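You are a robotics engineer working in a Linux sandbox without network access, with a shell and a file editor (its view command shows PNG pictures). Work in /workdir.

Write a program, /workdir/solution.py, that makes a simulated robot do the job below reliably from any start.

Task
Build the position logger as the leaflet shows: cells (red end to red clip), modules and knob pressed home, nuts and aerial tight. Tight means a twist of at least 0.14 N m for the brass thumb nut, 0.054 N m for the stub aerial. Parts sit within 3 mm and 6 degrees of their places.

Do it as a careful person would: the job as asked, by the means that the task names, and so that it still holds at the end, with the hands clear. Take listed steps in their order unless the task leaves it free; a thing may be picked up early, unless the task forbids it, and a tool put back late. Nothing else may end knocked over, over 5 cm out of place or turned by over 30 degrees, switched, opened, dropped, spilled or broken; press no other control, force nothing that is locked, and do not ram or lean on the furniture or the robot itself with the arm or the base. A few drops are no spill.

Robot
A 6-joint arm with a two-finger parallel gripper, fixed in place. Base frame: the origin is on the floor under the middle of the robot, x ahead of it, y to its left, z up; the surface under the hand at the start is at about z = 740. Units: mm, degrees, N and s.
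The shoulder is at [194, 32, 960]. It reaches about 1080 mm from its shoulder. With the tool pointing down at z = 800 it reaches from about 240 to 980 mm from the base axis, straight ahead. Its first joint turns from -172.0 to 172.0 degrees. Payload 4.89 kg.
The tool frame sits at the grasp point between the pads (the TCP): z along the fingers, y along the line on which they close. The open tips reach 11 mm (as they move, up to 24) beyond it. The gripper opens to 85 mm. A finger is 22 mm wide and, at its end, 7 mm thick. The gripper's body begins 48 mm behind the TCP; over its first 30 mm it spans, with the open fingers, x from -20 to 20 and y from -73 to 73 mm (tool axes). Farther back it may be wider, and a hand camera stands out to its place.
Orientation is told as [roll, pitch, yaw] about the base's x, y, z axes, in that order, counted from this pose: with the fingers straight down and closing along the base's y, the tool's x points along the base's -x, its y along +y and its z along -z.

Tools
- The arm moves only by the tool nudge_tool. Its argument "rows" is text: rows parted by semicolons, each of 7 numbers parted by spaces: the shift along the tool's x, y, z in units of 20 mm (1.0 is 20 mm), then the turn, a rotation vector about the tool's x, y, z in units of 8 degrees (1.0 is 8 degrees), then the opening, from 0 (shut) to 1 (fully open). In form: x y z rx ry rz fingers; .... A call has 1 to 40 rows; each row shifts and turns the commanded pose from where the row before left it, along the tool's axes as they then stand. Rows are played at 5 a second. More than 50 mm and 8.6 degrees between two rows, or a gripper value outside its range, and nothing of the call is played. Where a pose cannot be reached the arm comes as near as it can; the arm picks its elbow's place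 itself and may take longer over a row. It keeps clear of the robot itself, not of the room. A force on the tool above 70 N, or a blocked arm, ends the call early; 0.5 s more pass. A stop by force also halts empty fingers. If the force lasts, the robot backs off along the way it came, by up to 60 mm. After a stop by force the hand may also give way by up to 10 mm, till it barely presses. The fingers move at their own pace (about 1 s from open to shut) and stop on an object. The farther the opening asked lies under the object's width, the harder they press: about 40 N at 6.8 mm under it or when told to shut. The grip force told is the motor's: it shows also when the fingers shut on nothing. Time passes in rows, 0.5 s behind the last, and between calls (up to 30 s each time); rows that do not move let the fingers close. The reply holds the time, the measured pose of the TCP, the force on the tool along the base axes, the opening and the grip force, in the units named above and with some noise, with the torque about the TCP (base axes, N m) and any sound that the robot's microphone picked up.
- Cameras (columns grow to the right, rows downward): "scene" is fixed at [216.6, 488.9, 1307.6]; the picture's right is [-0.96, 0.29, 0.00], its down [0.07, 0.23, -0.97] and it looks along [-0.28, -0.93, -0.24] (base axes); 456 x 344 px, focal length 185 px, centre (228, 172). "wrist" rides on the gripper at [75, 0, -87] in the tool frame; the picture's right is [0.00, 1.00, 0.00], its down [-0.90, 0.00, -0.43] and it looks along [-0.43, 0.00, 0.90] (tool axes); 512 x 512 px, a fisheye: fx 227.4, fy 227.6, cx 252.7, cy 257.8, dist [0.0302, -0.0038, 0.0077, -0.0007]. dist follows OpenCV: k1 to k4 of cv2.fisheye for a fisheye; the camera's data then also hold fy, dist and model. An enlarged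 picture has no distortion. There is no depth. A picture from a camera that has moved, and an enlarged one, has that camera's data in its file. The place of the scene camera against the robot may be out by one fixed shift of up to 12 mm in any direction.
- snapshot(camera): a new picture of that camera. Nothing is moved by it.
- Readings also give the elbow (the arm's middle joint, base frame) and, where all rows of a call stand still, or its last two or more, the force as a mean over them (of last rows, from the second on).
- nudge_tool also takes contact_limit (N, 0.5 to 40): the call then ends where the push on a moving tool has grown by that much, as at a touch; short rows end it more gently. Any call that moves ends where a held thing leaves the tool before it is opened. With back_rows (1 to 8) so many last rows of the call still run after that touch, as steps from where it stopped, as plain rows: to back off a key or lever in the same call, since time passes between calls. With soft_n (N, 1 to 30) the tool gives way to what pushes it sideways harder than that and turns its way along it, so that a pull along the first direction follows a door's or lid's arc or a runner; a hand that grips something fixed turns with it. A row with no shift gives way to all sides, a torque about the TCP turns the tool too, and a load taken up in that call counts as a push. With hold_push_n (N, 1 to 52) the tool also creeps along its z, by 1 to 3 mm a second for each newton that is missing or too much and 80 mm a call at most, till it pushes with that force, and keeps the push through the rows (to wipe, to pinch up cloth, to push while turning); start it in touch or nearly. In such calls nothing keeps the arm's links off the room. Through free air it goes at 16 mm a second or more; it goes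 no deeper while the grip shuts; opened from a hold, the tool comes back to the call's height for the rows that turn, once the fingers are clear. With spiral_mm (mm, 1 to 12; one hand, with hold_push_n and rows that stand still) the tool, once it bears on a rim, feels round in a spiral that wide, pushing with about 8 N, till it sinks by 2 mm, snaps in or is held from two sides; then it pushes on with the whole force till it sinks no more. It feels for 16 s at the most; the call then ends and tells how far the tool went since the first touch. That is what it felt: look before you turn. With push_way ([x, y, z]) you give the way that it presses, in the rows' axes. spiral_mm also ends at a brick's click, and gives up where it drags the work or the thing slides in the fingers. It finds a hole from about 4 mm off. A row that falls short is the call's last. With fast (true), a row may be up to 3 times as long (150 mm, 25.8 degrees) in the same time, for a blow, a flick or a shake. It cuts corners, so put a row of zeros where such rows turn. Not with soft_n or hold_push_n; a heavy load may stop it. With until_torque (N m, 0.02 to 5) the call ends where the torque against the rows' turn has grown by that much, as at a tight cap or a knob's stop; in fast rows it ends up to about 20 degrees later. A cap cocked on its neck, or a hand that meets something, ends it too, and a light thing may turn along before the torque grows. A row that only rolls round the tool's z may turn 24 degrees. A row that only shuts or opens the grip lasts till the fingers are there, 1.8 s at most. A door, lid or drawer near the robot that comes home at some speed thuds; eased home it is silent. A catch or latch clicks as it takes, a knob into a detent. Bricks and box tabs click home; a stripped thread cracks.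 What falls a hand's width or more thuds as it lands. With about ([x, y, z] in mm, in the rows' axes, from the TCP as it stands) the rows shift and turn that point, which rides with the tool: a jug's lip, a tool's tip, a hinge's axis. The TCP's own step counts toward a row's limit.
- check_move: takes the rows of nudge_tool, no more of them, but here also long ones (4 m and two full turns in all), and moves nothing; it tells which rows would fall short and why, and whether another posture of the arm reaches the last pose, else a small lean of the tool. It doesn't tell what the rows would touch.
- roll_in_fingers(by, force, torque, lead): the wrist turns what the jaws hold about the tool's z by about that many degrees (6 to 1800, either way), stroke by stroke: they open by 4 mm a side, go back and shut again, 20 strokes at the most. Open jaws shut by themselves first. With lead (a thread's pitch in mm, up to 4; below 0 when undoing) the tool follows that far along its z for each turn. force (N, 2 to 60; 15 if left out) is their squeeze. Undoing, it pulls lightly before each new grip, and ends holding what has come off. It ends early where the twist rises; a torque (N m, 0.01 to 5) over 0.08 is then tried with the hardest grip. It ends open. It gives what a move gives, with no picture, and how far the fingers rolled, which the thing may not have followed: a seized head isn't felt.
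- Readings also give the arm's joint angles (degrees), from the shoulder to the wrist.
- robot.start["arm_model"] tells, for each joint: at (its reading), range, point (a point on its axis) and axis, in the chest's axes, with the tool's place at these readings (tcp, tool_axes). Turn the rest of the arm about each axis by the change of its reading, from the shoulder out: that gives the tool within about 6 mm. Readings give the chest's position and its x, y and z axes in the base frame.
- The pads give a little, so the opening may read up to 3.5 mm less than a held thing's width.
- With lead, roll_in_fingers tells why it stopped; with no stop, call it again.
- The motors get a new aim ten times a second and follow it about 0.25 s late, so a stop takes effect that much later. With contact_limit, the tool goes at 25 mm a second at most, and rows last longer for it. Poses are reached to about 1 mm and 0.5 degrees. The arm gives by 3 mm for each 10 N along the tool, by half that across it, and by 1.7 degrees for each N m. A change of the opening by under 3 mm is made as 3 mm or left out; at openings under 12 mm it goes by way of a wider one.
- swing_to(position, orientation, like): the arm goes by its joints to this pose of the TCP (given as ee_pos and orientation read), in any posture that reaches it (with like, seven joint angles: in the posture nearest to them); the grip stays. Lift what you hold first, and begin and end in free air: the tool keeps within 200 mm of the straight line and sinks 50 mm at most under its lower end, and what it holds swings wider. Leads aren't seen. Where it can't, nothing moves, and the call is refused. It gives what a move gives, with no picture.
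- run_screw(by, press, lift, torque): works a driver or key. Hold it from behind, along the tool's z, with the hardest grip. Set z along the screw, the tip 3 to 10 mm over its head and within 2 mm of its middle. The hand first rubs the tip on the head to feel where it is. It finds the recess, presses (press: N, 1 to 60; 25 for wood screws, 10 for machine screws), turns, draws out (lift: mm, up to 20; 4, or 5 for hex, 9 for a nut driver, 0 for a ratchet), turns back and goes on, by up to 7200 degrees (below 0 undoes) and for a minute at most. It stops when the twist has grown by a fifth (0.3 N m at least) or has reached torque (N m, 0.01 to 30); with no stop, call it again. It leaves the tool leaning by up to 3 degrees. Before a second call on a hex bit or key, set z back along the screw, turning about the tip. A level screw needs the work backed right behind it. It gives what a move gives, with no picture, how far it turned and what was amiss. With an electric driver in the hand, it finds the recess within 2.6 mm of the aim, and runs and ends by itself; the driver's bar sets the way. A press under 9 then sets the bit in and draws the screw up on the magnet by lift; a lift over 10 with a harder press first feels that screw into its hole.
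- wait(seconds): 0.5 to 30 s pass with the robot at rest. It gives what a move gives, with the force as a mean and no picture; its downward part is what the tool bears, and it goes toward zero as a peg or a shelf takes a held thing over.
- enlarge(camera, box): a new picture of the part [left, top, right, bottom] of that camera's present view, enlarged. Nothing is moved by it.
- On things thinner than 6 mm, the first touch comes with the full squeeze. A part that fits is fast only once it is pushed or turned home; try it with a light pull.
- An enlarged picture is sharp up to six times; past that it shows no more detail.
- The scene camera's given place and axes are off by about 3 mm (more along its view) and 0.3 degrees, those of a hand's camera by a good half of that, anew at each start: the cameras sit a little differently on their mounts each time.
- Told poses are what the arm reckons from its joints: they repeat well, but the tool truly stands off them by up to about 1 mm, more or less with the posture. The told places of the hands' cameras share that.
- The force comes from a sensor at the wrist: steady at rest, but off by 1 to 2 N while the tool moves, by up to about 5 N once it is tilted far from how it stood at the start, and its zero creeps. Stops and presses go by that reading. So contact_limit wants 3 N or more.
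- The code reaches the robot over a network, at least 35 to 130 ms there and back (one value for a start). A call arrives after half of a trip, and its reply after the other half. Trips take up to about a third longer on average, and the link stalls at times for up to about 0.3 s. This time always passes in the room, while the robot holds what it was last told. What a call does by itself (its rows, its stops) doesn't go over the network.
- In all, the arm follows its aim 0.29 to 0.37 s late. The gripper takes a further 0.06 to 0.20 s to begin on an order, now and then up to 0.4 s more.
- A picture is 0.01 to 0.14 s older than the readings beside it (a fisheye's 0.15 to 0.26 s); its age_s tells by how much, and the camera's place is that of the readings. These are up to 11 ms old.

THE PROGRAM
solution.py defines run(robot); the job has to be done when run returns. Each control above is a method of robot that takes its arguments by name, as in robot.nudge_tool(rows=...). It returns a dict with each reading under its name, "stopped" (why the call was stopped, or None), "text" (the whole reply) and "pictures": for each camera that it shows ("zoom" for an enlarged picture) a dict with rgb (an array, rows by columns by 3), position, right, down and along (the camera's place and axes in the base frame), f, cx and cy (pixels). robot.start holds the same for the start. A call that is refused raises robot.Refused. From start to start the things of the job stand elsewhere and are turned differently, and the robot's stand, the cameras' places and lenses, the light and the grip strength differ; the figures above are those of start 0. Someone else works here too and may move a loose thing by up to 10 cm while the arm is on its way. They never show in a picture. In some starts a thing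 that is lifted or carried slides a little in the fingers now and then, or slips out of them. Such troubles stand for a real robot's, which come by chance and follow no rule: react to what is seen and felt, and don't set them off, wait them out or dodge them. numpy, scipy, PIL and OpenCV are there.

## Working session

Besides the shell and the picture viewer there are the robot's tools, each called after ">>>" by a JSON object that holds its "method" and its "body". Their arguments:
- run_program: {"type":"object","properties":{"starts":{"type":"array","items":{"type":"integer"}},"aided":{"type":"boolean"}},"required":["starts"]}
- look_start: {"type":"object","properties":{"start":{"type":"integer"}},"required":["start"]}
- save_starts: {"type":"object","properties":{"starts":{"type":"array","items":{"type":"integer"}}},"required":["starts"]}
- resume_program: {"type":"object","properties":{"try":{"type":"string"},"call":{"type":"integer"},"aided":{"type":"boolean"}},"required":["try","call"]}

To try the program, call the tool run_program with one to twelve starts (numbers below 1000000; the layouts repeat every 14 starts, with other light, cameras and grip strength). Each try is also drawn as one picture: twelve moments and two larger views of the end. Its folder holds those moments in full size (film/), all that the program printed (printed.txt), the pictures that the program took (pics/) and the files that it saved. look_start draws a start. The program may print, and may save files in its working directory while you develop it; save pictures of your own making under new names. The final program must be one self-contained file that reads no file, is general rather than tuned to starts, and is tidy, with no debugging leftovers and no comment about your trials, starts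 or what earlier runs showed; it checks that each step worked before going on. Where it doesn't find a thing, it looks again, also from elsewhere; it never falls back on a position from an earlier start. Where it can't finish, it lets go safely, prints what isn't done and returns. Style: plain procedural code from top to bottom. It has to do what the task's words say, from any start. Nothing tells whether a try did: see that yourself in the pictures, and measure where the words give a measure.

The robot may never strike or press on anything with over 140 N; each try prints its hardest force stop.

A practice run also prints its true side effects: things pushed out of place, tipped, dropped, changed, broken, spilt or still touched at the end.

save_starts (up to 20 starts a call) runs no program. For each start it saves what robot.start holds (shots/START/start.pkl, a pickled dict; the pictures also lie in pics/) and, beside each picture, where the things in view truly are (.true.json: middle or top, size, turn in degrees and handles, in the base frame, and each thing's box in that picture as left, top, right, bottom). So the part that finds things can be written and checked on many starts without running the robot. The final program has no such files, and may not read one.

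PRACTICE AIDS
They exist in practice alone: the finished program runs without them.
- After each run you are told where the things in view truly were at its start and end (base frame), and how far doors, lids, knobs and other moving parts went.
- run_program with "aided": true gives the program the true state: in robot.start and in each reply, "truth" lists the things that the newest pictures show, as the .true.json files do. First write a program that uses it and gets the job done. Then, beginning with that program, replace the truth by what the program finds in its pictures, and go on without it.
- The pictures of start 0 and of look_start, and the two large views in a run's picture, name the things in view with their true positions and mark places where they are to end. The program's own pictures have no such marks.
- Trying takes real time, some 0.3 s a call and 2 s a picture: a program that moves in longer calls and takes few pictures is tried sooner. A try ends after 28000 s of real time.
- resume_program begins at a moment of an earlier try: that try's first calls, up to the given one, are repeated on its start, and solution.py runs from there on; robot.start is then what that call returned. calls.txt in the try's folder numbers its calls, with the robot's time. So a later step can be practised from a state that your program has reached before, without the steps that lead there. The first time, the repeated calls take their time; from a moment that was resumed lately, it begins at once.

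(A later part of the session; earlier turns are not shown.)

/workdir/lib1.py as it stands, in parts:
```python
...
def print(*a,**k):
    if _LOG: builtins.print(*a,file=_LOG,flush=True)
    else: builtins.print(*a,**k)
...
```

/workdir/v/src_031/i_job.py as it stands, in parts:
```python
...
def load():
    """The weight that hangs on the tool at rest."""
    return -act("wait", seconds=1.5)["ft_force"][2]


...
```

```bash
cd /workdir && cat > t41.py <<'EOF'
import pickle,numpy as np
np.set_printoptions(precision=2,suppress=True,linewidth=220)
out=pickle.load(open('/tmp/cols.pkl','rb'))
names=[('compass','purple'),('cell','lemon'),('radio','yellow'),('controller','teal'),('screen','blue'),('charger','red'),('receiver','white'),('nut','brass glare'),('pillar','shaded')]
print(' '*24,*[f'{n[1]:>18}' for n in names])
for run,(wb,rec) in out.items():
    row=[]
    for kind,paint in names:
        c=[r[5][paint] for r in rec if r[0]==kind and r[1].startswith('identify') and paint in r[5]]
        s=[r[4] for r in rec if r[0]==kind and r[1].startswith('identify')]
        row.append('%3d %3d %3d c%5.2f '%(*np.median(np.concatenate(c),0),min(s)) if c else ' '*19)
    print(f'{run:13} {wb[2]/wb[0]:.2f}     ',*row,sep='')
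EOF
python t41.py
```

```text
                                     purple              lemon             yellow               teal               blue                red              white        brass glare             shaded
015_start0    0.96     105  35 149 c 1.89 211 185  46 c 1.70 190 150  33 c 1.45  13 133 124 c 1.89   6  76 162 c 1.39 179  30  13 c 1.92 201 190 186 c 1.78 167 124  28 c 0.35 141 134 123 c 0.96 
015_start1    1.12     108  31 153 c 1.98 221 191  35 c 1.94 200 156  15 c 1.56   9 133 122 c 2.01   3  73 161 c 1.88 187  30   4 c 1.82 178 170 161 c 1.58 169 126  17 c 1.47 159 151 137 c 0.86 
015_start2    1.13     108  22 152 c 1.54 235 201  28 c 0.92 203 157   3 c 1.49   7 126 113 c 1.56   3  62 133 c 0.41 185  30   3 c 0.60 233 220 211 c 1.77 159 118  11 c 1.58 164 151 134 c 1.11 
015_start4    1.05     103  26 148 c 1.95 226 195  28 c 1.28 204 161   5 c 1.62   7 133 124 c 1.97   3  75 165 c 1.97 181  30   6 c 1.85 224 221 222 c 2.00 168 126  19 c 1.51 165 156 143 c 0.88 
015_start5    1.05     103  27 148 c 1.83 219 189  32 c 1.94 202 158   5 c 1.56   5 132 122 c 1.84   2  71 153 c 1.37 170  24  14 c 0.41 229 218 212 c 2.02 178 133  24 c 1.62 138 131 120 c 0.73 
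015_start6    1.14     106  22 152 c 1.87 230 199  22 c 1.41 219 171   2 c 1.50   5 139 128 c 1.91   1  73 164 c 2.01 191  29   5 c 1.81 243 229 219 c 1.97 180 132  14 c 1.70 147 139 126 c 1.31 
015_start7    1.14     102  25 145 c 1.96 224 193  27 c 1.07 217 170   8 c 1.43   8 140 128 c 1.92   2  73 158 c 1.90 178  28   4 c 1.87 229 216 209 c 2.07 170 126  16 c 1.02 159 151 137 c 0.86 
018_start10   0.99     104  26 152 c 1.97 227 195  26 c 1.84 209 162   3 c 1.43   3 136 126 c 1.94   1  76 168 c 1.66 185  26   4 c 1.98 255 244 237 c 2.13 145 108  10 c 1.82 142 134 119 c 0.99 
018_start11   1.04     105  29 152 c 1.84 216 187  27 c 1.18 202 159  13 c 1.78  11 135 125 c 1.93   2  72 159 c 1.79 190  30   8 c 1.80 223 212 204 c 1.92 172 130  20 c 1.86 131 125 114 c 1.22 
018_start12   1.05     106  20 154 c 1.97 228 198  27 c 1.18 221 174   2 c 1.69   5 133 123 c 1.88   1  77 171 c 1.75 192  27   2 c 1.87 249 237 230 c 2.04 167 125  16 c 1.99 161 154 142 c 1.06 
018_start13   0.99     107  28 154 c 1.82 226 195  36 c 1.64 188 148   8 c 0.79   5 145 135 c 1.96   2  78 171 c 1.46 175  26   7 c 1.91 227 217 210 c 2.08 165 123  21 c 1.62 147 139 125 c 1.25 
018_start14   1.08     107  24 154 c 1.93 230 198  27 c 1.65 208 162   9 c 1.54   8 135 125 c 1.93   2  75 167 c 1.84 188  27   4 c 1.90 227 214 205 c 1.99 167 124  17 c 1.07 134 126 114 c 1.21 
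018_start17   1.03     104  31 150 c 1.97 221 193  37 c 1.46 205 165   7 c 1.50   7 134 124 c 1.97   3  62 134 c 1.64 149  32  16 c 1.25 223 213 213 c 1.74 173 130  26 c 1.85 133 130 124 c 0.86 
018_start8    1.08     105  26 148 c 1.61 217 188  24 c 1.64 198 155   6 c 1.52   6 146 136 c 1.93   1  80 176 c 1.76 179  33   9 c 1.76 232 218 210 c 1.97 179 133  18 c 1.72 140 132 118 c 1.07 
018_start9    1.08     109  21 159 c 0.43 224 192  25 c 1.59 200 156   2 c 1.50   4 138 128 c 1.97   1  74 163 c 1.29 188  25   4 c 1.88 218 205 198 c 2.04 180 133  19 c 1.80 122 117 108 c 1.03 
025_start100  1.08                                                                                                                                                                                
025_start101  1.16     105  32 150 c 1.98 195 185  58 c 1.09 192 161  18 c 1.34   9 134 124 c 1.93   4  60 129 c 1.70 154  33  13 c 1.17 200 202 203 c 1.77 167 126  24 c 1.61 141 135 128 c 0.80 
025_start102  0.93     102  20 150 c 0.75 230 196  22 c 0.89 218 168   2 c 1.56   4 138 127 c 1.94   2  76 169 c 1.87 187  25   6 c 1.83 249 233 222 c 2.01 174 127  14 c 1.67 160 151 135 c 1.06 
025_start103  1.08     103  24 150 c 1.96 226 194  26 c 1.67 208 162   2 c 1.61   5 137 126 c 1.84   1  77 167 c 1.71 167  23   9 c 0.87 242 229 222 c 2.00 169 126  17 c 1.74 174 164 148 c 0.71 
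025_start104  1.14     105  20 153 c 1.70 227 196  19 c 0.76 214 168   1 c 1.49   5 141 130 c 1.97   1  72 163 c 1.98 190  30   6 c 1.81 237 224 215 c 1.98 170 127  13 c 1.65 138 131 121 c 1.33 
025_start106  1.12     104  26 147 c 1.99 220 190  37 c 1.74 199 156   6 c 1.52   6 144 132 c 2.02   1  79 172 c 1.84 177  29   7 c 1.84 227 216 209 c 2.00 162 121  19 c 1.78 163 154 139 c 1.05 
025_start108  1.13     106  24 153 c 1.94 232 199  31 c 1.73 207 161   5 c 1.45   4 138 128 c 1.97   1  74 167 c 1.58 186  27   5 c 1.94 255 244 240 c 2.14 147 108   9 c 1.75 169 159 146 c 0.92 
025_start110  1.32                                                                                                                                                                                
025_start111  1.01     107  23 156 c 0.60 225 194  21 c 1.08 181 142   5 c 0.77   4 145 134 c 2.00   1  76 172 c 1.82 177  25   4 c 1.93 226 213 203 c 2.03 181 134  19 c 1.69 118 112  95 c 1.41 
031_start100  1.08     108  22 154 c 1.10 225 193  26 c 1.08 199 155   3 c 1.56   8 134 123 c 1.96   4  65 138 c 0.41 175  27   5 c 0.46 231 223 213 c 1.74 166 122  14 c 1.58 137 128 115 c 1.11 
031_start101  1.16     106  32 150 c 1.99 197 185  58 c 0.92 200 161  17 c 1.34   9 135 124 c 1.94   4  60 131 c 1.72 154  32  12 c 1.14 199 200 203 c 1.61 171 129  27 c 1.53 139 134 128 c 0.81 
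031_start105  1.12     102  24 144 c 1.92 217 188  29 c 1.20 213 168  14 c 1.52   8 137 126 c 1.92   2  71 155 c 1.92 173  27   5 c 1.94 222 211 204 c 2.05 165 122  18 c 0.77 153 147 135 c 0.83 
031_start107  1.09     102  17 148 c 0.37 215 186  21 c 1.09 203 159   2 c 1.35   4 137 129 c 1.98   1  73 169 c 1.71 185  26   3 c 1.87 220 208 205 c 2.06 186 138  17 c 1.82 128 121 112 c 1.29 
031_start109  1.02     107  26 154 c 1.66 223 191  25 c 1.11 208 163   8 c 1.69   8 137 128 c 1.97   1  74 163 c 1.69 192  30   7 c 1.82 226 213 208 c 1.90 175 131  19 c 1.87 140 132 118 c 1.49 
031_start110  1.31     103  13 150 c-0.87 242 208  16 c 0.07 223 175   2 c 1.75   4 136 125 c 1.94   1  77 176 c 1.59 196  26   2 c 1.75 242 229 221 c 1.94 178 131   8 c 1.38 173 162 148 c 1.16 
031_start112  1.09     107  24 154 c 1.89 237 204  29 c 1.59 209 164   6 c 1.34   9 136 125 c 1.92   3  76 168 c 1.48 189  28   4 c 1.85 232 218 208 c 1.98 165 123  15 c 1.05 144 135 122 c 1.26 
031_start113  1.06     105  24 152 c 1.95 223 192  30 c 1.81 202 157   3 c 1.58   6 132 121 c 2.02   3  71 158 c 1.82 188  27   4 c 1.86 182 173 163 c 1.64 167 124  16 c 1.58 158 150 136 c 0.72 
```

View /workdir/runs/031_start100/film.png

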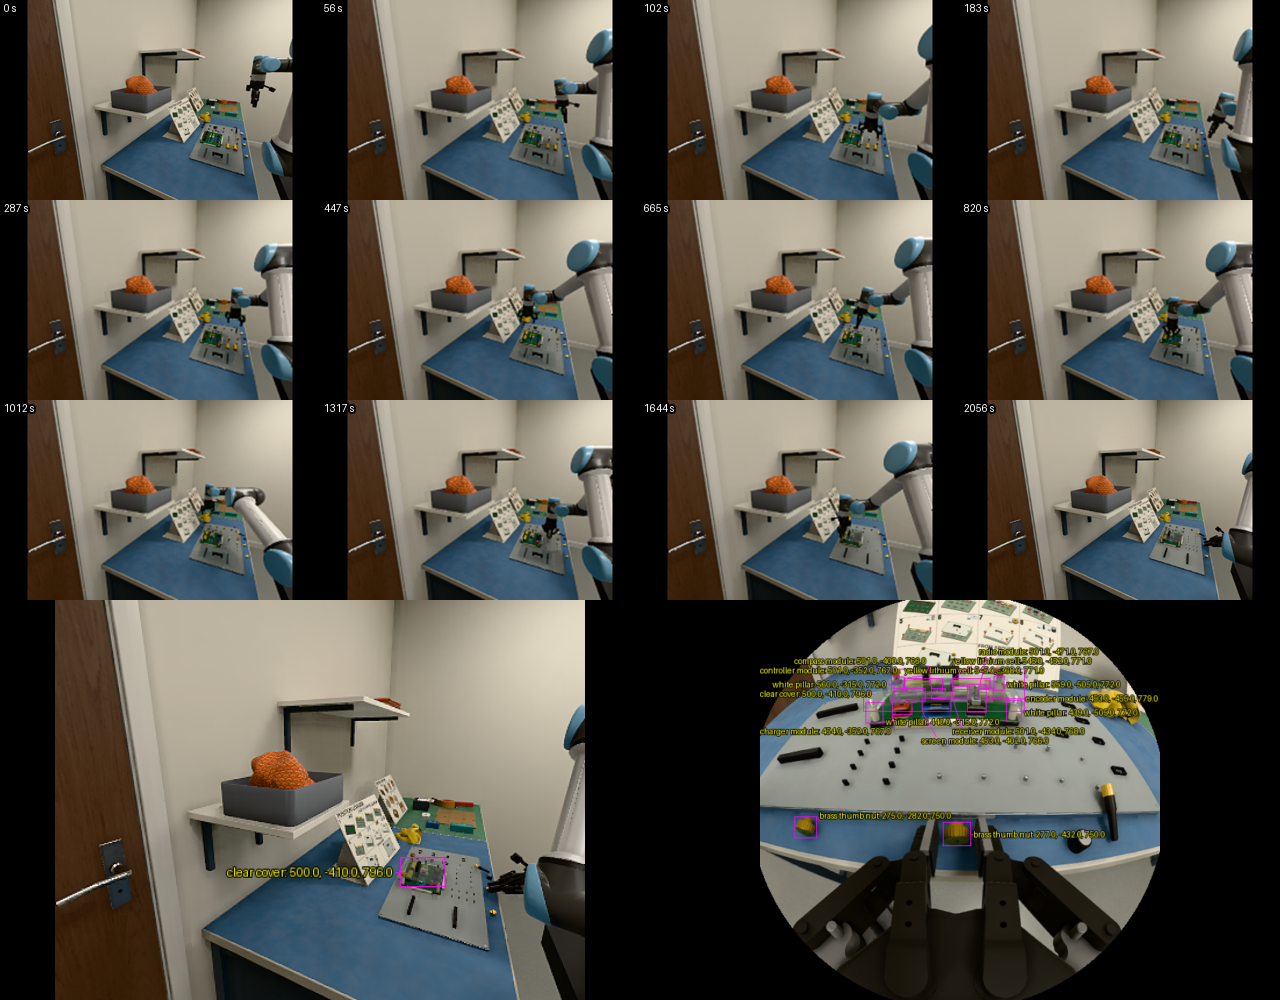

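```bash
cd /workdir && grep -h '!! check\|!! short' runs/0{15,16,17,18,19,2?,31}_*/out.txt | grep -o '(row [0-9]*: [^;]*' | sed 's/(row [0-9]*: //' | sort | uniq -c; grep -c '!! check' runs/031_*/out.txt runs/025_*/out.txt; grep -h '!! check 0' runs/0{18,25,31}_*/out.txt | grep -v 'row 1 \|row 1,' | cut -c1-230 | head -50; sed -n 1222,1236p runs/031_start100/calls.txt | cut -c1-300
```

```text
    121 the arm would meet the robot's body
runs/031_start100/out.txt:87
runs/031_start101/out.txt:0
runs/031_start105/out.txt:0
runs/031_start107/out.txt:0
runs/031_start109/out.txt:0
runs/031_start110/out.txt:0
runs/031_start112/out.txt:0
runs/031_start113/out.txt:3
runs/025_start100/out.txt:0
runs/025_start101/out.txt:9
runs/025_start102/out.txt:0
runs/025_start103/out.txt:0
runs/025_start104/out.txt:0
runs/025_start105/out.txt:0
runs/025_start106/out.txt:0
runs/025_start107/out.txt:0
runs/025_start108/out.txt:0
runs/025_start109/out.txt:0
runs/025_start110/out.txt:0
runs/025_start111/out.txt:0
232 284s !! check 0 16 would fall short: row 12, 13, 14, 15, 16 (row 12: the arm would meet the robot's body; short by 24.0 mm and 2.0 degrees; another posture of the arm re [ 30. -20. 153. 127. 129. 100.] 
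239 296s !! check 0 19 would fall short: row 16, 17, 18, 19 (row 16: the arm would meet the robot's body; short by 13.0 mm and 5.0 degrees; no clear posture reaches the last [-133.  -24.  146.   85.   75. -161.] 
248 455s !! check 0 14 would fall short: row 11, 12, 13, 14 (row 11: the arm would meet the robot's body; short by 12.0 mm and 2.0 degrees; no clear posture reaches the last [-133.  -24.  146.   85.   75. -161.] 
251 455s !! check 0 14 would fall short: row 10, 11, 12, 13, 14 (row 10: the arm would meet the robot's body; short by 11.0 mm and 2.0 degrees; no clear posture reaches the  [-141.  -15.  148.   91.   74. -163.] 
975 1564s !! check 0 17 would fall short: row 15, 16, 17 (row 15: the arm would meet the robot's body; short by 6.0 mm and 2.0 degrees; no clear posture reaches the last pose [-130.  -11.  152.   94.   71. -162.] 
1308 2385s !! check 0 8 would fall short: row 7, 8 (row 7: the arm would meet the robot's body; short by 10.0 mm and 14.0 degrees; no clear posture reaches the last pose from [-120.   21.  153.  132.   41.   40.] 
1222 1981.6 s check_move
1223 1985.3 s nudge_tool
1224 1985.3 s enlarge
1225 1986.0 s check_move
1226 1990.6 s nudge_tool
1227 1991.9 s nudge_tool
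1228 1993.4 s nudge_tool
1229 1994.7 s nudge_tool
1230 1996.0 s nudge_tool
1231 1997.3 s nudge_tool
1232 1998.7 s nudge_tool
1233 2000.4 s nudge_tool
1234 2001.7 s nudge_tool
1235 2001.9 s check_move
1236 2001.9 s check_movegrep: runs/016_*/out.txt: No such file or directory
grep: runs/019_*/out.txt: No such file or directory
```

```bash
cd /workdir && grep -h 'aerial\|knob' runs/031_start100/out.txt | cut -c1-160; echo; for s in 112 113 109 107; do echo "== $s"; grep -B7 -A3 TROUBLE runs/031_start$s/out.txt | cut -c1-190; done
```

```text
214 262s identify [ 130.25 -232.37  747.84] knob [ 131.  -232.6  747.9] tilt 1 s543 e0.60 c1.30 lead 543 [o015]
241 294s identify [ 176.87 -159.47  757.68] aerial [ 180.  -172.3  777.9] tilt 1 s588 e0.48 c1.59 lead 588 [o018]

== 112
354 430s    unload [0.02 0.05 0.64] F [0.0, 0.0, -0.2] gap 18.10 
366 441s seated cell [-0.05 -0.28  0.21] turned 0.18 edge 0.58 col 1.47 snap True [o028]
366 441s STEP 2 radio real 446 
378 453s identify [304.79   1.83 757.38] radio [304.7   1.8 757.8] tilt 0 s1130 e0.70 c1.56 lead 569 [o029]
378 453s set down: tilt 0.00 lean -7.50 room 2.77 at [ 110. -142.  750.] 
378 453s pick lean 7.50 width 22.00 opening 30.00 cost 0.26 grasp [ 2.22  0.   27.98] 
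385 464s gap 0.00 F [-0.4, -0.3, -0.3] 
385 464s TROUBLE the fingers did not close on the part 
397 476s identify [304.66   1.83 757.82] radio [298.7   8.5 759.9] tilt 64 s-393 e0.11 c-1.65 lead -393 [o030]
454 532s identify [241.84 -27.18 757.89] radio [245.8 -40.1 761.9] tilt 115 s-235 e0.18 c-0.57 lead -235 [o031]
463 540s identify [266.64  69.75 757.32] radio [266.1  70.  756.9] tilt 51 s792 e0.56 c1.39 lead 792 [o032]
463 540s survey 2 [] 
472 549s identify [266.1   70.02 756.86] radio [266.5  70.2 756.3] tilt 52 s820 e0.58 c1.39 lead 364 [o033]
472 549s set down: tilt 0.00 lean -30.00 room 2.42 at [ 110. -142.  750.] 
472 549s pick lean 22.77 width 26.00 opening 35.79 cost 8.25 grasp [  0.   -13.46  28.46] 
479 561s !! off [ 2.04  4.63 -9.09] [-68.2, 75.1, 0.0, 25.6, 109.9, 69.1, 99.7] 
479 562s gap 9.20 F [-4.1, -6.5, 12.1] 
479 562s TROUBLE the fingers did not close on the part 
481 565s !! off [-2.3 -4.9  9.6] [-68.0, 75.0, 0.0, 25.1, 108.2, 68.7, 99.9] 
491 578s identify [266.5  70.2 756.8] radio [268.7  66.1 756.8] tilt 53 s546 e0.41 c1.66 lead 104 [o034]
491 578s set down: tilt 22.50 lean -45.00 room 4.33 at [ 110. -142.  750.] 
--
741 958s    unload [ 1.37 -0.36 -0.44] F [-0.1, 0.0, 0.3] gap 21.60 
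753 972s seated controller [ 0.38 -0.16  0.31] turned 0.79 edge 0.50 col 1.91 snap True [o051]
753 972s STEP 6 encoder real 1048 
765 985s identify [332.42 -45.92 748.74] encoder [332.2 -46.  749. ] tilt 109 s1040 e0.56 c1.65 lead 5 [o052]
765 985s set down: tilt 15.00 lean 60.00 room 2.77 at [ 110. -142.  750.] 
765 985s pick lean 34.92 width 26.00 opening 32.63 cost 14.17 grasp [26.59  0.   15.17] 
771 996s gap 11.90 F [-1.3, 0.4, 6.6] 
771 996s TROUBLE the fingers did not close on the part 
773 998s !! off [ 0.7 -0.2  4.2] [-61.9, 83.2, 0.0, 13.1, 107.0, 123.7, 77.2] 
783 1010s identify [332.17 -45.96 749.24] encoder [359.1 -54.4 748.8] tilt 110 s747 e0.48 c1.13 lead 14 [o053]
792 1018s identify [359.11 -54.43 748.84] encoder [359.1 -54.4 748.7] tilt 110 s1201 e0.54 c2.08 lead 1 [o054]
== 113
1295 2371s STEP 17 nut real 3327 
1307 2385s identify [-161.88 -223.97  748.72] nut [-162.1 -224.3  749.6] tilt 91 s613 e0.50 c1.82 lead 238 [o085]
1307 2385s set down: tilt 0.00 lean -30.00 room 1.65 at [-152.  -31.  750.] 
1307 2385s pick lean 60.66 width 19.10 opening 27.10 cost 7.19 grasp [-14.15   0.    28.01] 
1308 2385s !! check 0 8 would fall short: row 7, 8 (row 7: the arm would meet the robot's body; short by 10.0 mm and 14.0 degrees; no clear posture reaches the last pose from [-120.   21.  1
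1309 2385s !! check 90 8 would fall short: row 8 (row 8: the arm would meet the robot's body; short by 39.0 mm and 16.0 degrees; no clear posture reaches the last pose from he [-120.   21.  
1310 2385s !! check 180 11 would fall short: row 11 (row 11: the arm would meet the robot's body; short by 53.0 mm and 11.0 degrees; no clear posture reaches the last pose from  [-120.   21.
1310 2385s TROUBLE the arm finds no way there 
1321 2398s identify [-162.13 -224.28  749.69] nut [-162.1 -224.2  749. ] tilt 91 s600 e0.49 c1.79 lead 472 [o086]
1321 2398s set down: tilt 0.00 lean 60.00 room 2.09 at [-152.  -31.  750.] 
1321 2398s pick lean 31.13 width 19.10 opening 27.10 cost 5.46 grasp [-18.51   0.    23.65] 
== 109
1283 2337s    touch w-0.20 [0.95 0.69 6.19] F [0.9, -0.8, 0.4] gap 13.10 
1284 2343s    spiral [1.24 2.79 6.29] F [0.3, -0.5, 0.2] gap 13.10 the tool went since the first touch: [1.9, -0.5, 0.0] stopped in row 4: it sank and bears again, or is held from two sides;
1287 2349s    free [1.14 2.49 9.09] F [0.3, -0.3, -0.2] gap 13.10 
1290 2350s in hand aerial slide 1.24 y -0.21 turn -1.24 edge 0.42 gap 13.10 [o084]
1298 2362s    touch w-0.20 [ 0.05 -0.52  8.89] F [0.5, -0.6, 0.4] gap 13.10 
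1299 2371s    spiral [0.94 2.89 6.69] F [1.5, -0.4, 1.5] gap 13.10 the tool went since the first touch: [3.7, -1.1, -2.2] stopped in row 4: it sank and bears again, or is held from two sides
1302 2377s    free [ 1.14  2.99 10.69] F [0.7, -0.7, -0.2] gap 13.10 
1302 2377s TROUBLE the aerial did not enter its seat 
1303 2379s set down: tilt 0.00 lean 0.00 room 5.09 at [-152.  -31.  750.] 
1306 2382s in hand aerial slide 1.46 y -0.32 turn -1.08 edge 0.42 gap 13.10 [o085]
1308 2390s down 1.80 touch [1.0, -0.9, -0.2] 
== 107
308 351s    unload [-0.49 -0.2   0.65] F [0.3, 0.3, 0.6] gap 18.20 
320 362s seated cell [-0.68 -0.38  0.85] turned 0.25 edge 0.55 col 1.59 snap True [o025]
320 362s STEP 1 cell real 356 
332 375s identify [ -93.42 -200.93  758.83] cell [ -93.5 -201.   758.8] tilt 89 s1507 e0.65 c1.26 lead 817 [o026]
332 375s pick lean 0.92 width 18.30 opening 26.30 cost 1.18 grasp [-18.14   0.    32.  ] 
338 386s gap 18.20 F [-0.1, 0.0, 0.6] 
341 387s !! nudge_tool stopped in row 8: the held thing left the tool; the commanded pose is now the measured one [] [ -49.82 -122.91  808.69] [-0.4, 0.2, -0.5] 0.00 
341 389s TROUBLE the part left the fingers 
400 443s identify [ -74.43 -152.6   757.98] cell [ -74.3 -152.4  759.9] tilt 91 s1719 e0.68 c1.52 lead 1719 [o027]
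400 443s survey 1 [] 
409 452s identify [ -74.31 -152.4   759.89] cell [ -74.3 -152.3  759.9] tilt 91 s1711 e0.69 c1.49 lead 958 [o028]
--
1318 2102s STEP 17 nut real 3179 
1330 2113s identify [  47.05 -219.42  749.07] nut [  47.  -219.5  749.4] tilt 55 s694 e0.50 c2.03 lead 193 [o084]
1330 2113s set down: tilt 0.00 lean -22.50 room 2.54 at [-152.  -31.  750.] 
1330 2113s pick lean 32.29 width 19.10 opening 27.10 cost 3.50 grasp [-8.08  0.   29.  ] 
1339 2128s gap 18.80 F [-1.2, 0.0, 1.0] 
1340 2129s set down: tilt 0.00 lean -22.50 room 2.89 at [-152.  -31.  750.] 
1342 2129s !! nudge_tool stopped in row 9: the held thing left the tool; the commanded pose is now the measured one [] [   2.85 -192.25  810.79] [-1.0, -0.3, 1.1] 0.00 
1342 2132s TROUBLE the part left the fingers 
1401 2191s identify [  14.66 -186.6   757.82] nut [  16.2 -187.5  757.2] tilt 1 s686 e0.50 c2.18 lead 686 [o085]
1401 2191s survey 1 [] 
1410 2200s identify [  16.16 -187.55  757.22] nut [  16.  -187.4  757.4] tilt 2 s729 e0.54 c2.22 lead 138 [o086]
```

```bash
cd /workdir && sed -n '/STEP 2 radio/,/STEP 3 /p;/STEP 6 enc/,/STEP 7 /p' runs/031_start112/out.txt | cut -c1-170; echo; sed -n '/STEP 18/,/STEP 19/p' runs/031_start109/out.txt | cut -c1-200; echo; grep -h -A1 'touch w' runs/0{18,25,31}_*/out.txt | grep -c .; for r in runs/0{25,31}_*; do sed -n '/STEP 18/,/STEP 19/p' $r/out.txt | grep 'touch\|spiral\|light\|seated' | cut -c1-130; done
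```

```text
366 441s STEP 2 radio real 446 
378 453s identify [304.79   1.83 757.38] radio [304.7   1.8 757.8] tilt 0 s1130 e0.70 c1.56 lead 569 [o029]
378 453s set down: tilt 0.00 lean -7.50 room 2.77 at [ 110. -142.  750.] 
378 453s pick lean 7.50 width 22.00 opening 30.00 cost 0.26 grasp [ 2.22  0.   27.98] 
385 464s gap 0.00 F [-0.4, -0.3, -0.3] 
385 464s TROUBLE the fingers did not close on the part 
397 476s identify [304.66   1.83 757.82] radio [298.7   8.5 759.9] tilt 64 s-393 e0.11 c-1.65 lead -393 [o030]
454 532s identify [241.84 -27.18 757.89] radio [245.8 -40.1 761.9] tilt 115 s-235 e0.18 c-0.57 lead -235 [o031]
463 540s identify [266.64  69.75 757.32] radio [266.1  70.  756.9] tilt 51 s792 e0.56 c1.39 lead 792 [o032]
463 540s survey 2 [] 
472 549s identify [266.1   70.02 756.86] radio [266.5  70.2 756.3] tilt 52 s820 e0.58 c1.39 lead 364 [o033]
472 549s set down: tilt 0.00 lean -30.00 room 2.42 at [ 110. -142.  750.] 
472 549s pick lean 22.77 width 26.00 opening 35.79 cost 8.25 grasp [  0.   -13.46  28.46] 
479 561s !! off [ 2.04  4.63 -9.09] [-68.2, 75.1, 0.0, 25.6, 109.9, 69.1, 99.7] 
479 562s gap 9.20 F [-4.1, -6.5, 12.1] 
479 562s TROUBLE the fingers did not close on the part 
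481 565s !! off [-2.3 -4.9  9.6] [-68.0, 75.0, 0.0, 25.1, 108.2, 68.7, 99.9] 
491 578s identify [266.5  70.2 756.8] radio [268.7  66.1 756.8] tilt 53 s546 e0.41 c1.66 lead 104 [o034]
491 578s set down: tilt 22.50 lean -45.00 room 4.33 at [ 110. -142.  750.] 
491 578s pick lean 14.85 width 26.00 opening 34.00 cost 2.20 grasp [  0.   -15.    23.86] 
499 591s gap 25.90 F [-0.3, -0.4, -0.3] 
500 592s set down: tilt 22.50 lean -45.00 room 4.03 at [ 110. -142.  750.] 
503 596s in hand radio slide 0.38 y -0.08 turn -1.71 edge 0.45 gap 25.90 [o035]
504 601s down 0.19 None [0.3, -1.3, 2.0] 
516 614s identify [ 110.86 -142.03  758.05] radio [ 116.6 -138.5  757.1] tilt 52 s590 e0.46 c1.34 lead 186 [o036]
516 614s set down: tilt 0.00 lean -30.00 room 3.05 at [131. -85. 750.] 
516 614s pick lean 21.95 width 26.00 opening 34.00 cost 2.07 grasp [  0.   -10.36  29.1 ] 
525 629s gap 25.90 F [0.1, 0.4, 0.0] 
526 630s set down: tilt 0.00 lean -30.00 room 2.85 at [ 110. -142.  750.] 
529 634s in hand radio slide 0.29 y 0.18 turn -0.14 edge 0.49 gap 25.90 [o037]
530 637s down 0.18 None [-0.2, -0.9, 2.9] 
542 649s identify [ 110.42 -142.29  757.47] radio [ 110.3 -142.4  757.4] tilt 1 s1097 e0.71 c1.39 lead 607 [o038]
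542 649s pick lean 0.00 width 22.00 opening 30.00 cost 1.22 grasp [ 0.    0.   27.92] 
551 665s gap 21.90 F [-0.6, 0.4, 2.6] 
555 671s in hand radio slide 0.28 y -0.11 turn 0.23 edge 0.56 gap 21.90 [o039]
564 686s    touch w0.40 [0.07 0.63 8.56] F [-0.2, -0.8, 1.2] gap 21.90 
565 694s    spiral [-0.23 -0.97  6.66] F [1.2, -0.2, 1.3] gap 21.90 the tool went since the first touch: [-1.5, 0.3, -1.7] stopped in row 4: it sank and bears again, or i
566 696s    push 20 [-0.13 -0.97  5.56] F [-2.6, 4.8, 20.3] gap 21.90 
567 699s    push 32 [-0.03 -0.57  0.76] F [-4.4, 8.0, 32.0] gap 21.90 heard: snap 
568 701s    unload [ 0.07 -0.57  0.86] F [2.9, -1.8, 0.3] gap 21.90 
580 712s seated radio [ 0.11 -0.4   0.39] turned 1.80 edge 0.58 col 0.87 snap True [o040]
580 712s STEP 3 receiver real 712 
753 972s STEP 6 encoder real 1048 
765 985s identify [332.42 -45.92 748.74] encoder [332.2 -46.  749. ] tilt 109 s1040 e0.56 c1.65 lead 5 [o052]
765 985s set down: tilt 15.00 lean 60.00 room 2.77 at [ 110. -142.  750.] 
765 985s pick lean 34.92 width 26.00 opening 32.63 cost 14.17 grasp [26.59  0.   15.17] 
771 996s gap 11.90 F [-1.3, 0.4, 6.6] 
771 996s TROUBLE the fingers did not close on the part 
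773 998s !! off [ 0.7 -0.2  4.2] [-61.9, 83.2, 0.0, 13.1, 107.0, 123.7, 77.2] 
783 1010s identify [332.17 -45.96 749.24] encoder [359.1 -54.4 748.8] tilt 110 s747 e0.48 c1.13 lead 14 [o053]
792 1018s identify [359.11 -54.43 748.84] encoder [359.1 -54.4 748.7] tilt 110 s1201 e0.54 c2.08 lead 1 [o054]
792 1018s set down: tilt 82.50 lean -37.50 room 2.93 at [ 110. -142.  750.] 
792 1018s pick lean 10.45 width 26.00 opening 34.00 cost 0.83 grasp [17.95  0.    0.79] 
801 1032s gap 25.90 F [-0.4, -0.2, -0.1] 
802 1033s set down: tilt 82.50 lean -37.50 room 2.64 at [ 110. -142.  750.] 
805 1037s in hand encoder slide 0.46 y 0.42 turn -0.57 edge 0.42 gap 25.90 [o055]
806 1043s down 0.53 touch [-1.0, -0.8, 0.9] 
818 1056s identify [ 109.41 -141.93  763.63] encoder [ 114.3 -147.   758.6] tilt 109 s1019 e0.53 c1.88 lead 25 [o056]
818 1056s set down: tilt 15.00 lean 60.00 room 2.87 at [ 204. -147.  750.] 
818 1056s pick lean 34.38 width 26.00 opening 34.00 cost 2.55 grasp [20.98  0.   16.77] 
827 1070s gap 25.90 F [0.6, 0.1, -0.3] 
828 1072s set down: tilt 15.00 lean 60.00 room 3.03 at [ 110. -142.  750.] 
831 1078s in hand encoder slide 1.00 y 0.81 turn -0.01 edge 0.46 gap 25.90 [o057]
832 1082s down -0.44 None [-1.5, 0.6, 3.7] 
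844 1096s identify [ 110.12 -142.48  771.1 ] encoder [ 107.8 -135.8  769.4] tilt 0 s965 e0.55 c1.21 lead 107 [o058]
844 1096s pick lean 0.00 width 26.00 opening 34.00 cost 1.89 grasp [-4.    0.   27.67] 
853 1112s gap 25.90 F [-0.6, 0.2, 0.3] 
857 1118s in hand encoder slide 0.45 y 0.47 turn 0.71 edge 0.38 gap 25.90 [o059]
865 1130s    touch w0.40 [0.13 0.55 6.21] F [-0.3, -0.5, 0.1] gap 25.90 
866 1137s    spiral [1.53 1.05 4.71] F [-0.2, 1.7, 0.5] gap 25.90 the tool went since the first touch: [0.9, -1.7, -1.3] stopped in row 4: it sank and bears again, or is 
867 1139s    push 20 [1.53 1.05 0.41] F [-3.2, 5.9, 19.6] gap 25.90 heard: snap 
868 1142s    unload [1.63 1.05 0.51] F [-0.7, 0.6, 0.1] gap 25.90 
880 1154s seated encoder [1.09 0.92 0.25] turned 1.29 edge 0.47 col 1.01 snap True [o060]
880 1154s STEP 7 screen real 1238 

1250 2294s STEP 18 aerial real 3805 
1262 2306s identify [ 179.83 -172.42  777.34] aerial [ 180.  -172.6  777.8] tilt 1 s624 e0.50 c1.74 lead 813 [o082]
1262 2306s pick lean 0.00 width 13.30 opening 21.30 cost 0.65 grasp [ 0.    0.   28.77] 
1272 2321s gap 13.10 F [1.2, -1.3, 2.5] 
1276 2326s in hand aerial slide 1.26 y 0.03 turn -1.24 edge 0.45 gap 13.10 [o083]
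1283 2337s    touch w-0.20 [0.95 0.69 6.19] F [0.9, -0.8, 0.4] gap 13.10 
1284 2343s    spiral [1.24 2.79 6.29] F [0.3, -0.5, 0.2] gap 13.10 the tool went since the first touch: [1.9, -0.5, 0.0] stopped in row 4: it sank and bears again, or is held from two sides; the comma
1287 2349s    free [1.14 2.49 9.09] F [0.3, -0.3, -0.2] gap 13.10 
1290 2350s in hand aerial slide 1.24 y -0.21 turn -1.24 edge 0.42 gap 13.10 [o084]
1298 2362s    touch w-0.20 [ 0.05 -0.52  8.89] F [0.5, -0.6, 0.4] gap 13.10 
1299 2371s    spiral [0.94 2.89 6.69] F [1.5, -0.4, 1.5] gap 13.10 the tool went since the first touch: [3.7, -1.1, -2.2] stopped in row 4: it sank and bears again, or is held from two sides; the comm
1302 2377s    free [ 1.14  2.99 10.69] F [0.7, -0.7, -0.2] gap 13.10 
1302 2377s TROUBLE the aerial did not enter its seat 
1303 2379s set down: tilt 0.00 lean 0.00 room 5.09 at [-152.  -31.  750.] 
1306 2382s in hand aerial slide 1.46 y -0.32 turn -1.08 edge 0.42 gap 13.10 [o085]
1308 2390s down 1.80 touch [1.0, -0.9, -0.2] 
1320 2404s identify [-152.    -30.62  780.3 ] aerial [-152.3  -31.2  777.3] tilt 1 s507 e0.50 c1.30 lead 765 [o086]
1320 2404s pick lean 0.00 width 13.30 opening 21.30 cost 0.06 grasp [ 0.    0.   28.77] 
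1330 2419s gap 14.50 F [0.3, -0.5, -0.1] 
1334 2424s in hand aerial slide -0.23 y -0.19 turn -0.77 edge 0.42 gap 14.50 [o087]
1342 2436s    touch w-0.10 [-0.05 -0.02  6.39] F [0.6, -0.3, 0.5] gap 14.50 
1343 2444s    spiral [0.85 1.79 3.99] F [1.1, -0.3, 1.5] gap 13.10 the tool went since the first touch: [2.0, -0.7, -2.3] stopped in row 4: it sank and bears again, or is held from two sides; the comm
1344 2446s    unload [0.85 1.79 3.99] F [0.4, -0.6, 0.2] gap 13.10 
1345 2510s roll [ 93.14   5.59 816.66] 21.60 ['fingers rolled: 1050.0'] 
1346 2510s !! roll_in_fingers the twist at the wrist rose to the torque asked for [] [ 93.34   4.99 816.36] [0.5, -0.2, -0.3] 21.20 
1346 2555s roll [ 93.34   4.99 816.36] 21.20 ['fingers rolled: 395.0', 'stopped: the twist at the wrist rose to the torque asked for'] 
1357 2566s seated aerial [0.44 0.81 0.44] turned 0.57 edge 0.51 col 0.45 snap False [o088]
1357 2566s STEP 19 knob real 4450 

827
1336 2785s    touch w0.30 [-0.26  0.37  5.45] F [-0.6, 1.4, -0.2] gap 13.10 
1337 2792s    spiral [ 0.24 -0.43  5.65] F [-2.6, 0.9, 0.4] gap 13.10 the tool went since the first touch: [-0.5, -0.5, 0.1] stopp
1351 2915s seated aerial [0.63 0.49 0.11] turned 0.86 edge 0.52 col 0.47 snap False [o088]
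1402 2899s    touch w-0.10 [ 0.44 -0.13  5.25] F [-0.4, -0.8, 1.3] gap 13.20 
1403 2905s    spiral [ 0.44 -0.43  5.35] F [0.8, -0.5, 0.8] gap 13.20 the tool went since the first touch: [-0.2, 0.0, 0.1] stoppe
1417 3033s seated aerial [ 0.45  0.09 -0.25] turned 0.74 edge 0.50 col 0.73 snap False [o094]
1188 2646s    touch w0.20 [-0.08  0.38  3.06] F [-0.8, -0.2, 0.5] gap 14.30 
1189 2648s    light [-0.08  0.38  3.06] F [-2.2, 1.9, 8.7] gap 14.30 
1203 2776s seated aerial [ 0.31  0.36 -0.01] turned 0.67 edge 0.51 col 0.68 snap False [o079]
1404 2817s    touch w-0.40 [0.01 0.32 3.96] F [0.4, -0.1, 1.1] gap 14.40 
1405 2819s    light [0.01 0.32 3.96] F [-0.8, 1.6, 7.2] gap 14.40 
1419 2943s seated aerial [0.09 0.11 0.4 ] turned 0.33 edge 0.49 col 0.90 snap False [o090]
1284 2731s    touch w1.10 [-0.22  0.74  4.19] F [1.2, -0.5, 0.3] gap 14.40 
1285 2732s    light [-0.22  0.74  4.19] F [-0.7, 1.3, 8.0] gap 14.40 
1299 2862s seated aerial [0.01 1.48 0.16] turned 0.76 edge 0.50 col 0.94 snap False [o085]
1460 3006s    touch w0.10 [0.53 0.41 5.73] F [0.7, 0.2, 0.6] gap 13.30 
1461 3012s    spiral [0.63 2.41 5.63] F [1.9, 0.6, 0.7] gap 13.30 the tool went since the first touch: [2.0, -0.2, 0.1] stopped in
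1475 3136s seated aerial [ 0.63  1.5  -0.07] turned 0.39 edge 0.49 col 1.17 snap False [o094]
1382 2475s    touch w-0.70 [0.58 0.11 4.22] F [-0.3, -0.7, 0.7] gap 14.30 
1383 2477s    light [0.78 0.11 4.22] F [-2.0, 1.0, 8.1] gap 13.90 
1397 2589s seated aerial [0.34 0.12 0.58] turned 0.69 edge 0.48 col 0.78 snap False [o092]
1340 2413s    touch w0.20 [-0.22  0.38  4.11] F [0.5, -1.2, -0.3] gap 14.40 
1341 2415s    light [-0.22  0.38  4.01] F [-0.6, 1.1, 7.7] gap 14.40 
1355 2536s seated aerial [-0.21  0.17  0.31] turned 0.61 edge 0.49 col 0.96 snap False [o089]
1482 2442s    touch w-0.60 [-0.25  0.04  3.52] F [-1.1, 0.3, 1.2] gap 14.50 
1483 2444s    light [-0.35 -0.06  3.42] F [-2.4, 1.7, 7.1] gap 14.50 
1497 2555s seated aerial [0.32 0.01 1.11] turned 0.49 edge 0.51 col 0.88 snap False [o091]
1283 2337s    touch w-0.20 [0.95 0.69 6.19] F [0.9, -0.8, 0.4] gap 13.10 
1284 2343s    spiral [1.24 2.79 6.29] F [0.3, -0.5, 0.2] gap 13.10 the tool went since the first touch: [1.9, -0.5, 0.0] stopped i
1298 2362s    touch w-0.20 [ 0.05 -0.52  8.89] F [0.5, -0.6, 0.4] gap 13.10 
1299 2371s    spiral [0.94 2.89 6.69] F [1.5, -0.4, 1.5] gap 13.10 the tool went since the first touch: [3.7, -1.1, -2.2] stopped 
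1308 2390s down 1.80 touch [1.0, -0.9, -0.2] 
1342 2436s    touch w-0.10 [-0.05 -0.02  6.39] F [0.6, -0.3, 0.5] gap 14.50 
1343 2444s    spiral [0.85 1.79 3.99] F [1.1, -0.3, 1.5] gap 13.10 the tool went since the first touch: [2.0, -0.7, -2.3] stopped 
1357 2566s seated aerial [0.44 0.81 0.44] turned 0.57 edge 0.51 col 0.45 snap False [o088]
1486 2610s    touch w-0.10 [-0.22  0.4   3.51] F [-0.3, -0.1, 0.9] gap 14.30 
1487 2612s    light [0.08 0.6  3.51] F [-1.4, 1.7, 8.1] gap 14.30 
1501 2738s seated aerial [-0.15  0.94  0.08] turned 0.58 edge 0.47 col 1.10 snap False [o097]
1414 2689s    touch w-0.00 [0.69 0.92 4.07] F [3.6, -1.4, 0.0] gap 13.20 
1415 2691s    light [0.49 0.92 4.07] F [1.9, 0.9, 8.6] gap 13.20 
1429 2814s seated aerial [-0.24 -0.03  0.37] turned 0.49 edge 0.47 col 0.94 snap False [o093]
```

```bash
cd /workdir && grep -v '!! check\|!! short\|!! off' runs/031_start100/out.txt | grep 'STEP\|pick lean\|set down\|identify\|TROUBLE\|!!' | sed -n '22,200p' | cut -c1-140; ls runs/031_start100/film
```

```text
277 331s identify [262.14 108.49 747.62] controller [262.  109.6 746. ] tilt 53 s858 e0.40 c1.62 lead 858 [o022]
286 344s identify [ -71.16 -115.99  759.3 ] cell [ -71.2 -116.1  759. ] tilt 90 s1364 e0.59 c1.21 lead 832 [o023]
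286 344s pick lean 0.43 width 18.30 opening 26.30 cost 0.66 grasp [-18.14   0.    32.  ] 
320 387s STEP 1 cell real 381 
332 400s identify [ -69.39 -161.96  759.  ] cell [ -69.4 -162.1  759.2] tilt 88 s2133 e0.65 c2.09 lead 1041 [o026]
332 400s pick lean 1.89 width 18.30 opening 26.30 cost 1.37 grasp [-18.14   0.    32.  ] 
368 454s STEP 2 radio real 454 
380 466s identify [321.93 -64.22 747.4 ] radio [321.9 -64.2 747.5] tilt 0 s1165 e0.72 c1.56 lead 623 [o029]
380 466s set down: tilt 0.00 lean 15.00 room 5.41 at [ 211. -106.  750.] 
380 466s pick lean 18.67 width 22.00 opening 33.83 cost 5.79 grasp [ 5.43  0.   31.41] 
390 480s set down: tilt 0.00 lean 15.00 room 6.08 at [ 211. -106.  750.] 
407 502s identify [ 211.12 -106.17  758.11] radio [ 210.  -104.4  757.6] tilt 1 s1154 e0.70 c1.59 lead 589 [o031]
407 502s pick lean 0.00 width 22.00 opening 30.00 cost 0.25 grasp [ 0.    0.   27.92] 
437 553s STEP 3 receiver real 565 
449 565s identify [ 212.87 -215.33  748.33] receiver [ 213.1 -215.4  748.2] tilt 1 s1418 e0.63 c1.85 lead 933 [o034]
449 565s set down: tilt 0.00 lean 15.00 room 5.41 at [ 211. -106.  750.] 
449 565s pick lean 17.96 width 26.00 opening 34.00 cost 6.27 grasp [-5.36  0.   31.17] 
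458 579s set down: tilt 0.00 lean 15.00 room 5.06 at [ 211. -106.  750.] 
475 605s identify [ 212.64 -105.41  758.55] receiver [ 212.7 -107.3  758.7] tilt 1 s1428 e0.62 c1.91 lead 786 [o036]
475 605s pick lean 0.00 width 26.00 opening 34.00 cost 0.50 grasp [ 0.    0.   29.67] 
513 672s STEP 4 compass real 700 
525 685s identify [131.84 -35.62 756.37] compass [131.7 -35.5 756.7] tilt 1 s657 e0.59 c1.10 lead 235 [o039]
525 685s pick lean 0.00 width 22.00 opening 30.00 cost 2.21 grasp [-4.    0.   27.92] 
561 747s STEP 5 controller real 789 
573 758s identify [262.04 109.57 746.03] controller [262.  109.5 746.4] tilt 52 s813 e0.38 c1.60 lead 333 [o042]
573 758s set down: tilt 0.00 lean 52.50 room 3.09 at [ 211. -106.  750.] 
573 758s pick lean 0.47 width 46.00 opening 54.00 cost 5.89 grasp [  0.   -22.74  24.82] 
583 774s set down: tilt 0.00 lean 52.50 room 2.96 at [ 211. -106.  750.] 
600 800s identify [ 210.98 -106.48  758.8 ] controller [ 210.5 -106.5  757.6] tilt 0 s1792 e0.56 c1.96 lead 907 [o044]
600 800s pick lean 0.00 width 22.00 opening 30.00 cost 0.13 grasp [ 0.    0.   27.92] 
637 860s STEP 6 encoder real 922 
649 871s identify [215.11   1.36 759.08] encoder [214.9   1.3 759.1] tilt 109 s897 e0.49 c1.56 lead 31 [o047]
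649 871s set down: tilt 75.00 lean -30.00 room 2.86 at [ 211. -106.  750.] 
649 871s pick lean 4.17 width 26.00 opening 34.00 cost 0.40 grasp [18.09  0.    6.3 ] 
659 885s set down: tilt 75.00 lean -30.00 room 2.87 at [ 211. -106.  750.] 
675 907s identify [ 211.08 -105.8   763.85] encoder [ 212.  -113.1  758.8] tilt 110 s859 e0.53 c1.43 lead 30 [o049]
675 907s set down: tilt 0.00 lean 60.00 room 4.12 at [207. -47. 750.] 
675 907s pick lean 49.65 width 26.00 opening 34.00 cost 6.38 grasp [24.87  0.   25.51] 
685 922s set down: tilt 0.00 lean 60.00 room 3.45 at [ 211. -106.  750.] 
701 947s identify [ 210.8  -106.45  769.76] encoder [ 209.9 -106.4  769.8] tilt 1 s1008 e0.58 c1.15 lead 119 [o051]
701 947s pick lean 0.00 width 26.00 opening 34.00 cost 1.03 grasp [ 0.    0.   27.67] 
735 1003s STEP 7 screen real 1076 
747 1015s identify [317.75 100.73 747.22] screen [317.7 100.7 747.4] tilt 37 s1022 e0.66 c0.57 lead 492 [o054]
747 1015s set down: tilt 0.00 lean -37.50 room 2.87 at [ 211. -106.  750.] 
747 1015s pick lean 0.46 width 35.00 opening 43.00 cost 1.11 grasp [ 0.   12.72 27.73] 
757 1029s set down: tilt 0.00 lean -37.50 room 2.95 at [ 211. -106.  750.] 
773 1051s identify [ 210.76 -105.69  757.32] screen [ 211.2 -105.9  756.9] tilt 1 s2398 e0.73 c2.00 lead 1217 [o056]
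773 1051s pick lean 0.00 width 33.00 opening 41.00 cost 0.65 grasp [ 0.    0.   27.06] 
821 1132s STEP 8 charger real 1252 
833 1143s identify [191.3  106.41 749.48] charger [191.2 106.5 749. ] tilt 71 s346 e0.51 c0.47 lead 91 [o060]
833 1143s set down: tilt 7.50 lean -45.00 room 2.86 at [ 211. -106.  750.] 
833 1143s pick lean 18.16 width 24.00 opening 32.00 cost 1.70 grasp [-17.34   0.    24.46] 
841 1156s set down: tilt 7.50 lean -45.00 room 2.89 at [ 211. -106.  750.] 
858 1185s identify [ 211.36 -106.76  758.75] charger [ 210.6 -106.1  757.5] tilt 0 s980 e0.54 c1.86 lead 288 [o062]
858 1185s pick lean 0.00 width 24.00 opening 32.00 cost 0.56 grasp [ 0.    0.   27.81] 
890 1238s STEP 9 pillar real 1369 
902 1250s identify [  29.83 -121.97  761.61] pillar [  30.  -121.8  761.6] tilt 180 s316 e0.61 c1.19 lead 11 [o065]
902 1250s pick lean 0.00 width 10.50 opening 18.50 cost 0.13 grasp [ 0.   0.  33.3] 
931 1292s STEP 10 pillar real 1421 
943 1304s identify [  58.68 -120.75  761.76] pillar [  58.9 -120.7  761.4] tilt 180 s324 e0.60 c1.27 lead 14 [o067]
943 1304s pick lean 0.00 width 10.50 opening 18.50 cost 0.12 grasp [ 0.   0.  33.3] 
978 1354s STEP 11 pillar real 1496 
990 1366s identify [  -8.97 -176.9   761.64] pillar [  -8.9 -176.8  761.4] tilt 180 s327 e0.59 c1.35 lead 22 [o069]
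990 1366s pick lean 0.00 width 10.50 opening 18.50 cost 0.20 grasp [ 0.   0.  33.3] 
1020 1410s STEP 12 pillar real 1565 
1032 1422s identify [ 218.61 -173.2   761.32] pillar [ 218.5 -173.5  761.6] tilt 178 s324 e0.56 c1.47 lead 12 [o071]
1032 1422s pick lean 0.00 width 10.50 opening 18.50 cost 0.11 grasp [ 0.   0.  33.3] 
1066 1472s STEP 13 cover real 1650 
1078 1484s identify [-237.42  -62.96  780.31] handle [-237.5  -63.4  774. ] tilt 2 s1918 e0.62 c2.30 lead 7 [o073]
1087 1493s pick lean 0.00 width 14.00 opening 22.00 cost 0.16 grasp [-8.   22.   35.26] 
1118 1538s STEP 14 nut real 1736 
1130 1550s identify [  73.93 -181.67  757.05] nut [  74.  -181.7  757.4] tilt 1 s721 e0.53 c2.21 lead 153 [o076]
1130 1550s pick lean 0.00 width 19.10 opening 27.10 cost 2.10 grasp [ 0.    0.   28.61] 
1151 1706s !! roll_in_fingers the twist at the wrist rose to the torque asked for [] [-94.71  59.75 817.65] [0.0, -0.6, -0.1] 29.20 
1162 1753s STEP 15 nut real 2235 
1174 1768s identify [ 331.04 -168.15  747.05] nut [ 331.3 -168.3  746.7] tilt 3 s632 e0.50 c1.91 lead 123 [o079]
1174 1768s pick lean 0.00 width 19.10 opening 27.10 cost 2.01 grasp [ 0.    0.   28.61] 
1201 1928s !! roll_in_fingers the twist at the wrist rose to the torque asked for [] [ 95.79  59.32 818.45] [0.4, 0.1, -0.1] 29.20 
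1212 1973s STEP 16 nut real 2716 
1224 1985s identify [  22.13 -222.64  750.07] nut [  22.2 -222.4  749.9] tilt 90 s567 e0.49 c1.57 lead 251 [o082]
1224 1985s set down: tilt 0.00 lean -30.00 room 1.65 at [-152.  -31.  750.] 
1224 1985s pick lean 59.66 width 19.10 opening 27.10 cost 6.84 grasp [-14.15   0.    28.01] 
1234 2002s set down: tilt 0.00 lean -30.00 room 2.21 at [-152.  -31.  750.] 
1237 2002s set down: tilt 0.00 lean -30.00 room 2.21 at [-152.  -31.  750.] 
1240 2002s set down: tilt 0.00 lean -30.00 room 2.21 at [-152.  -31.  750.] 
1243 2002s set down: tilt 0.00 lean -30.00 room 2.21 at [-152.  -31.  750.] 
1246 2002s set down: tilt 0.00 lean -30.00 room 2.21 at [-152.  -31.  750.] 
1278 2009s TROUBLE the arm finds no view of the place 
1304 2013s TROUBLE the arm finds no view of the place 
1307 2018s TROUBLE the arm fell short 
1310 2022s TROUBLE the arm fell short 
1313 2025s TROUBLE the arm fell short 
1316 2028s TROUBLE the arm fell short 
1319 2032s TROUBLE the arm fell short 
1322 2036s TROUBLE the arm fell short 
1325 2039s TROUBLE the arm fell short 
1328 2042s TROUBLE the arm fell short 
1331 2046s TROUBLE the arm fell short 
1334 2049s TROUBLE the arm fell short 
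00_0s.png
01_56s.png
02_102s.png
03_183s.png
04_287s.png
05_447s.png
06_665s.png
07_820s.png
08_1012s.png
09_1317s.png
10_1644s.png
11_2056s.png
```

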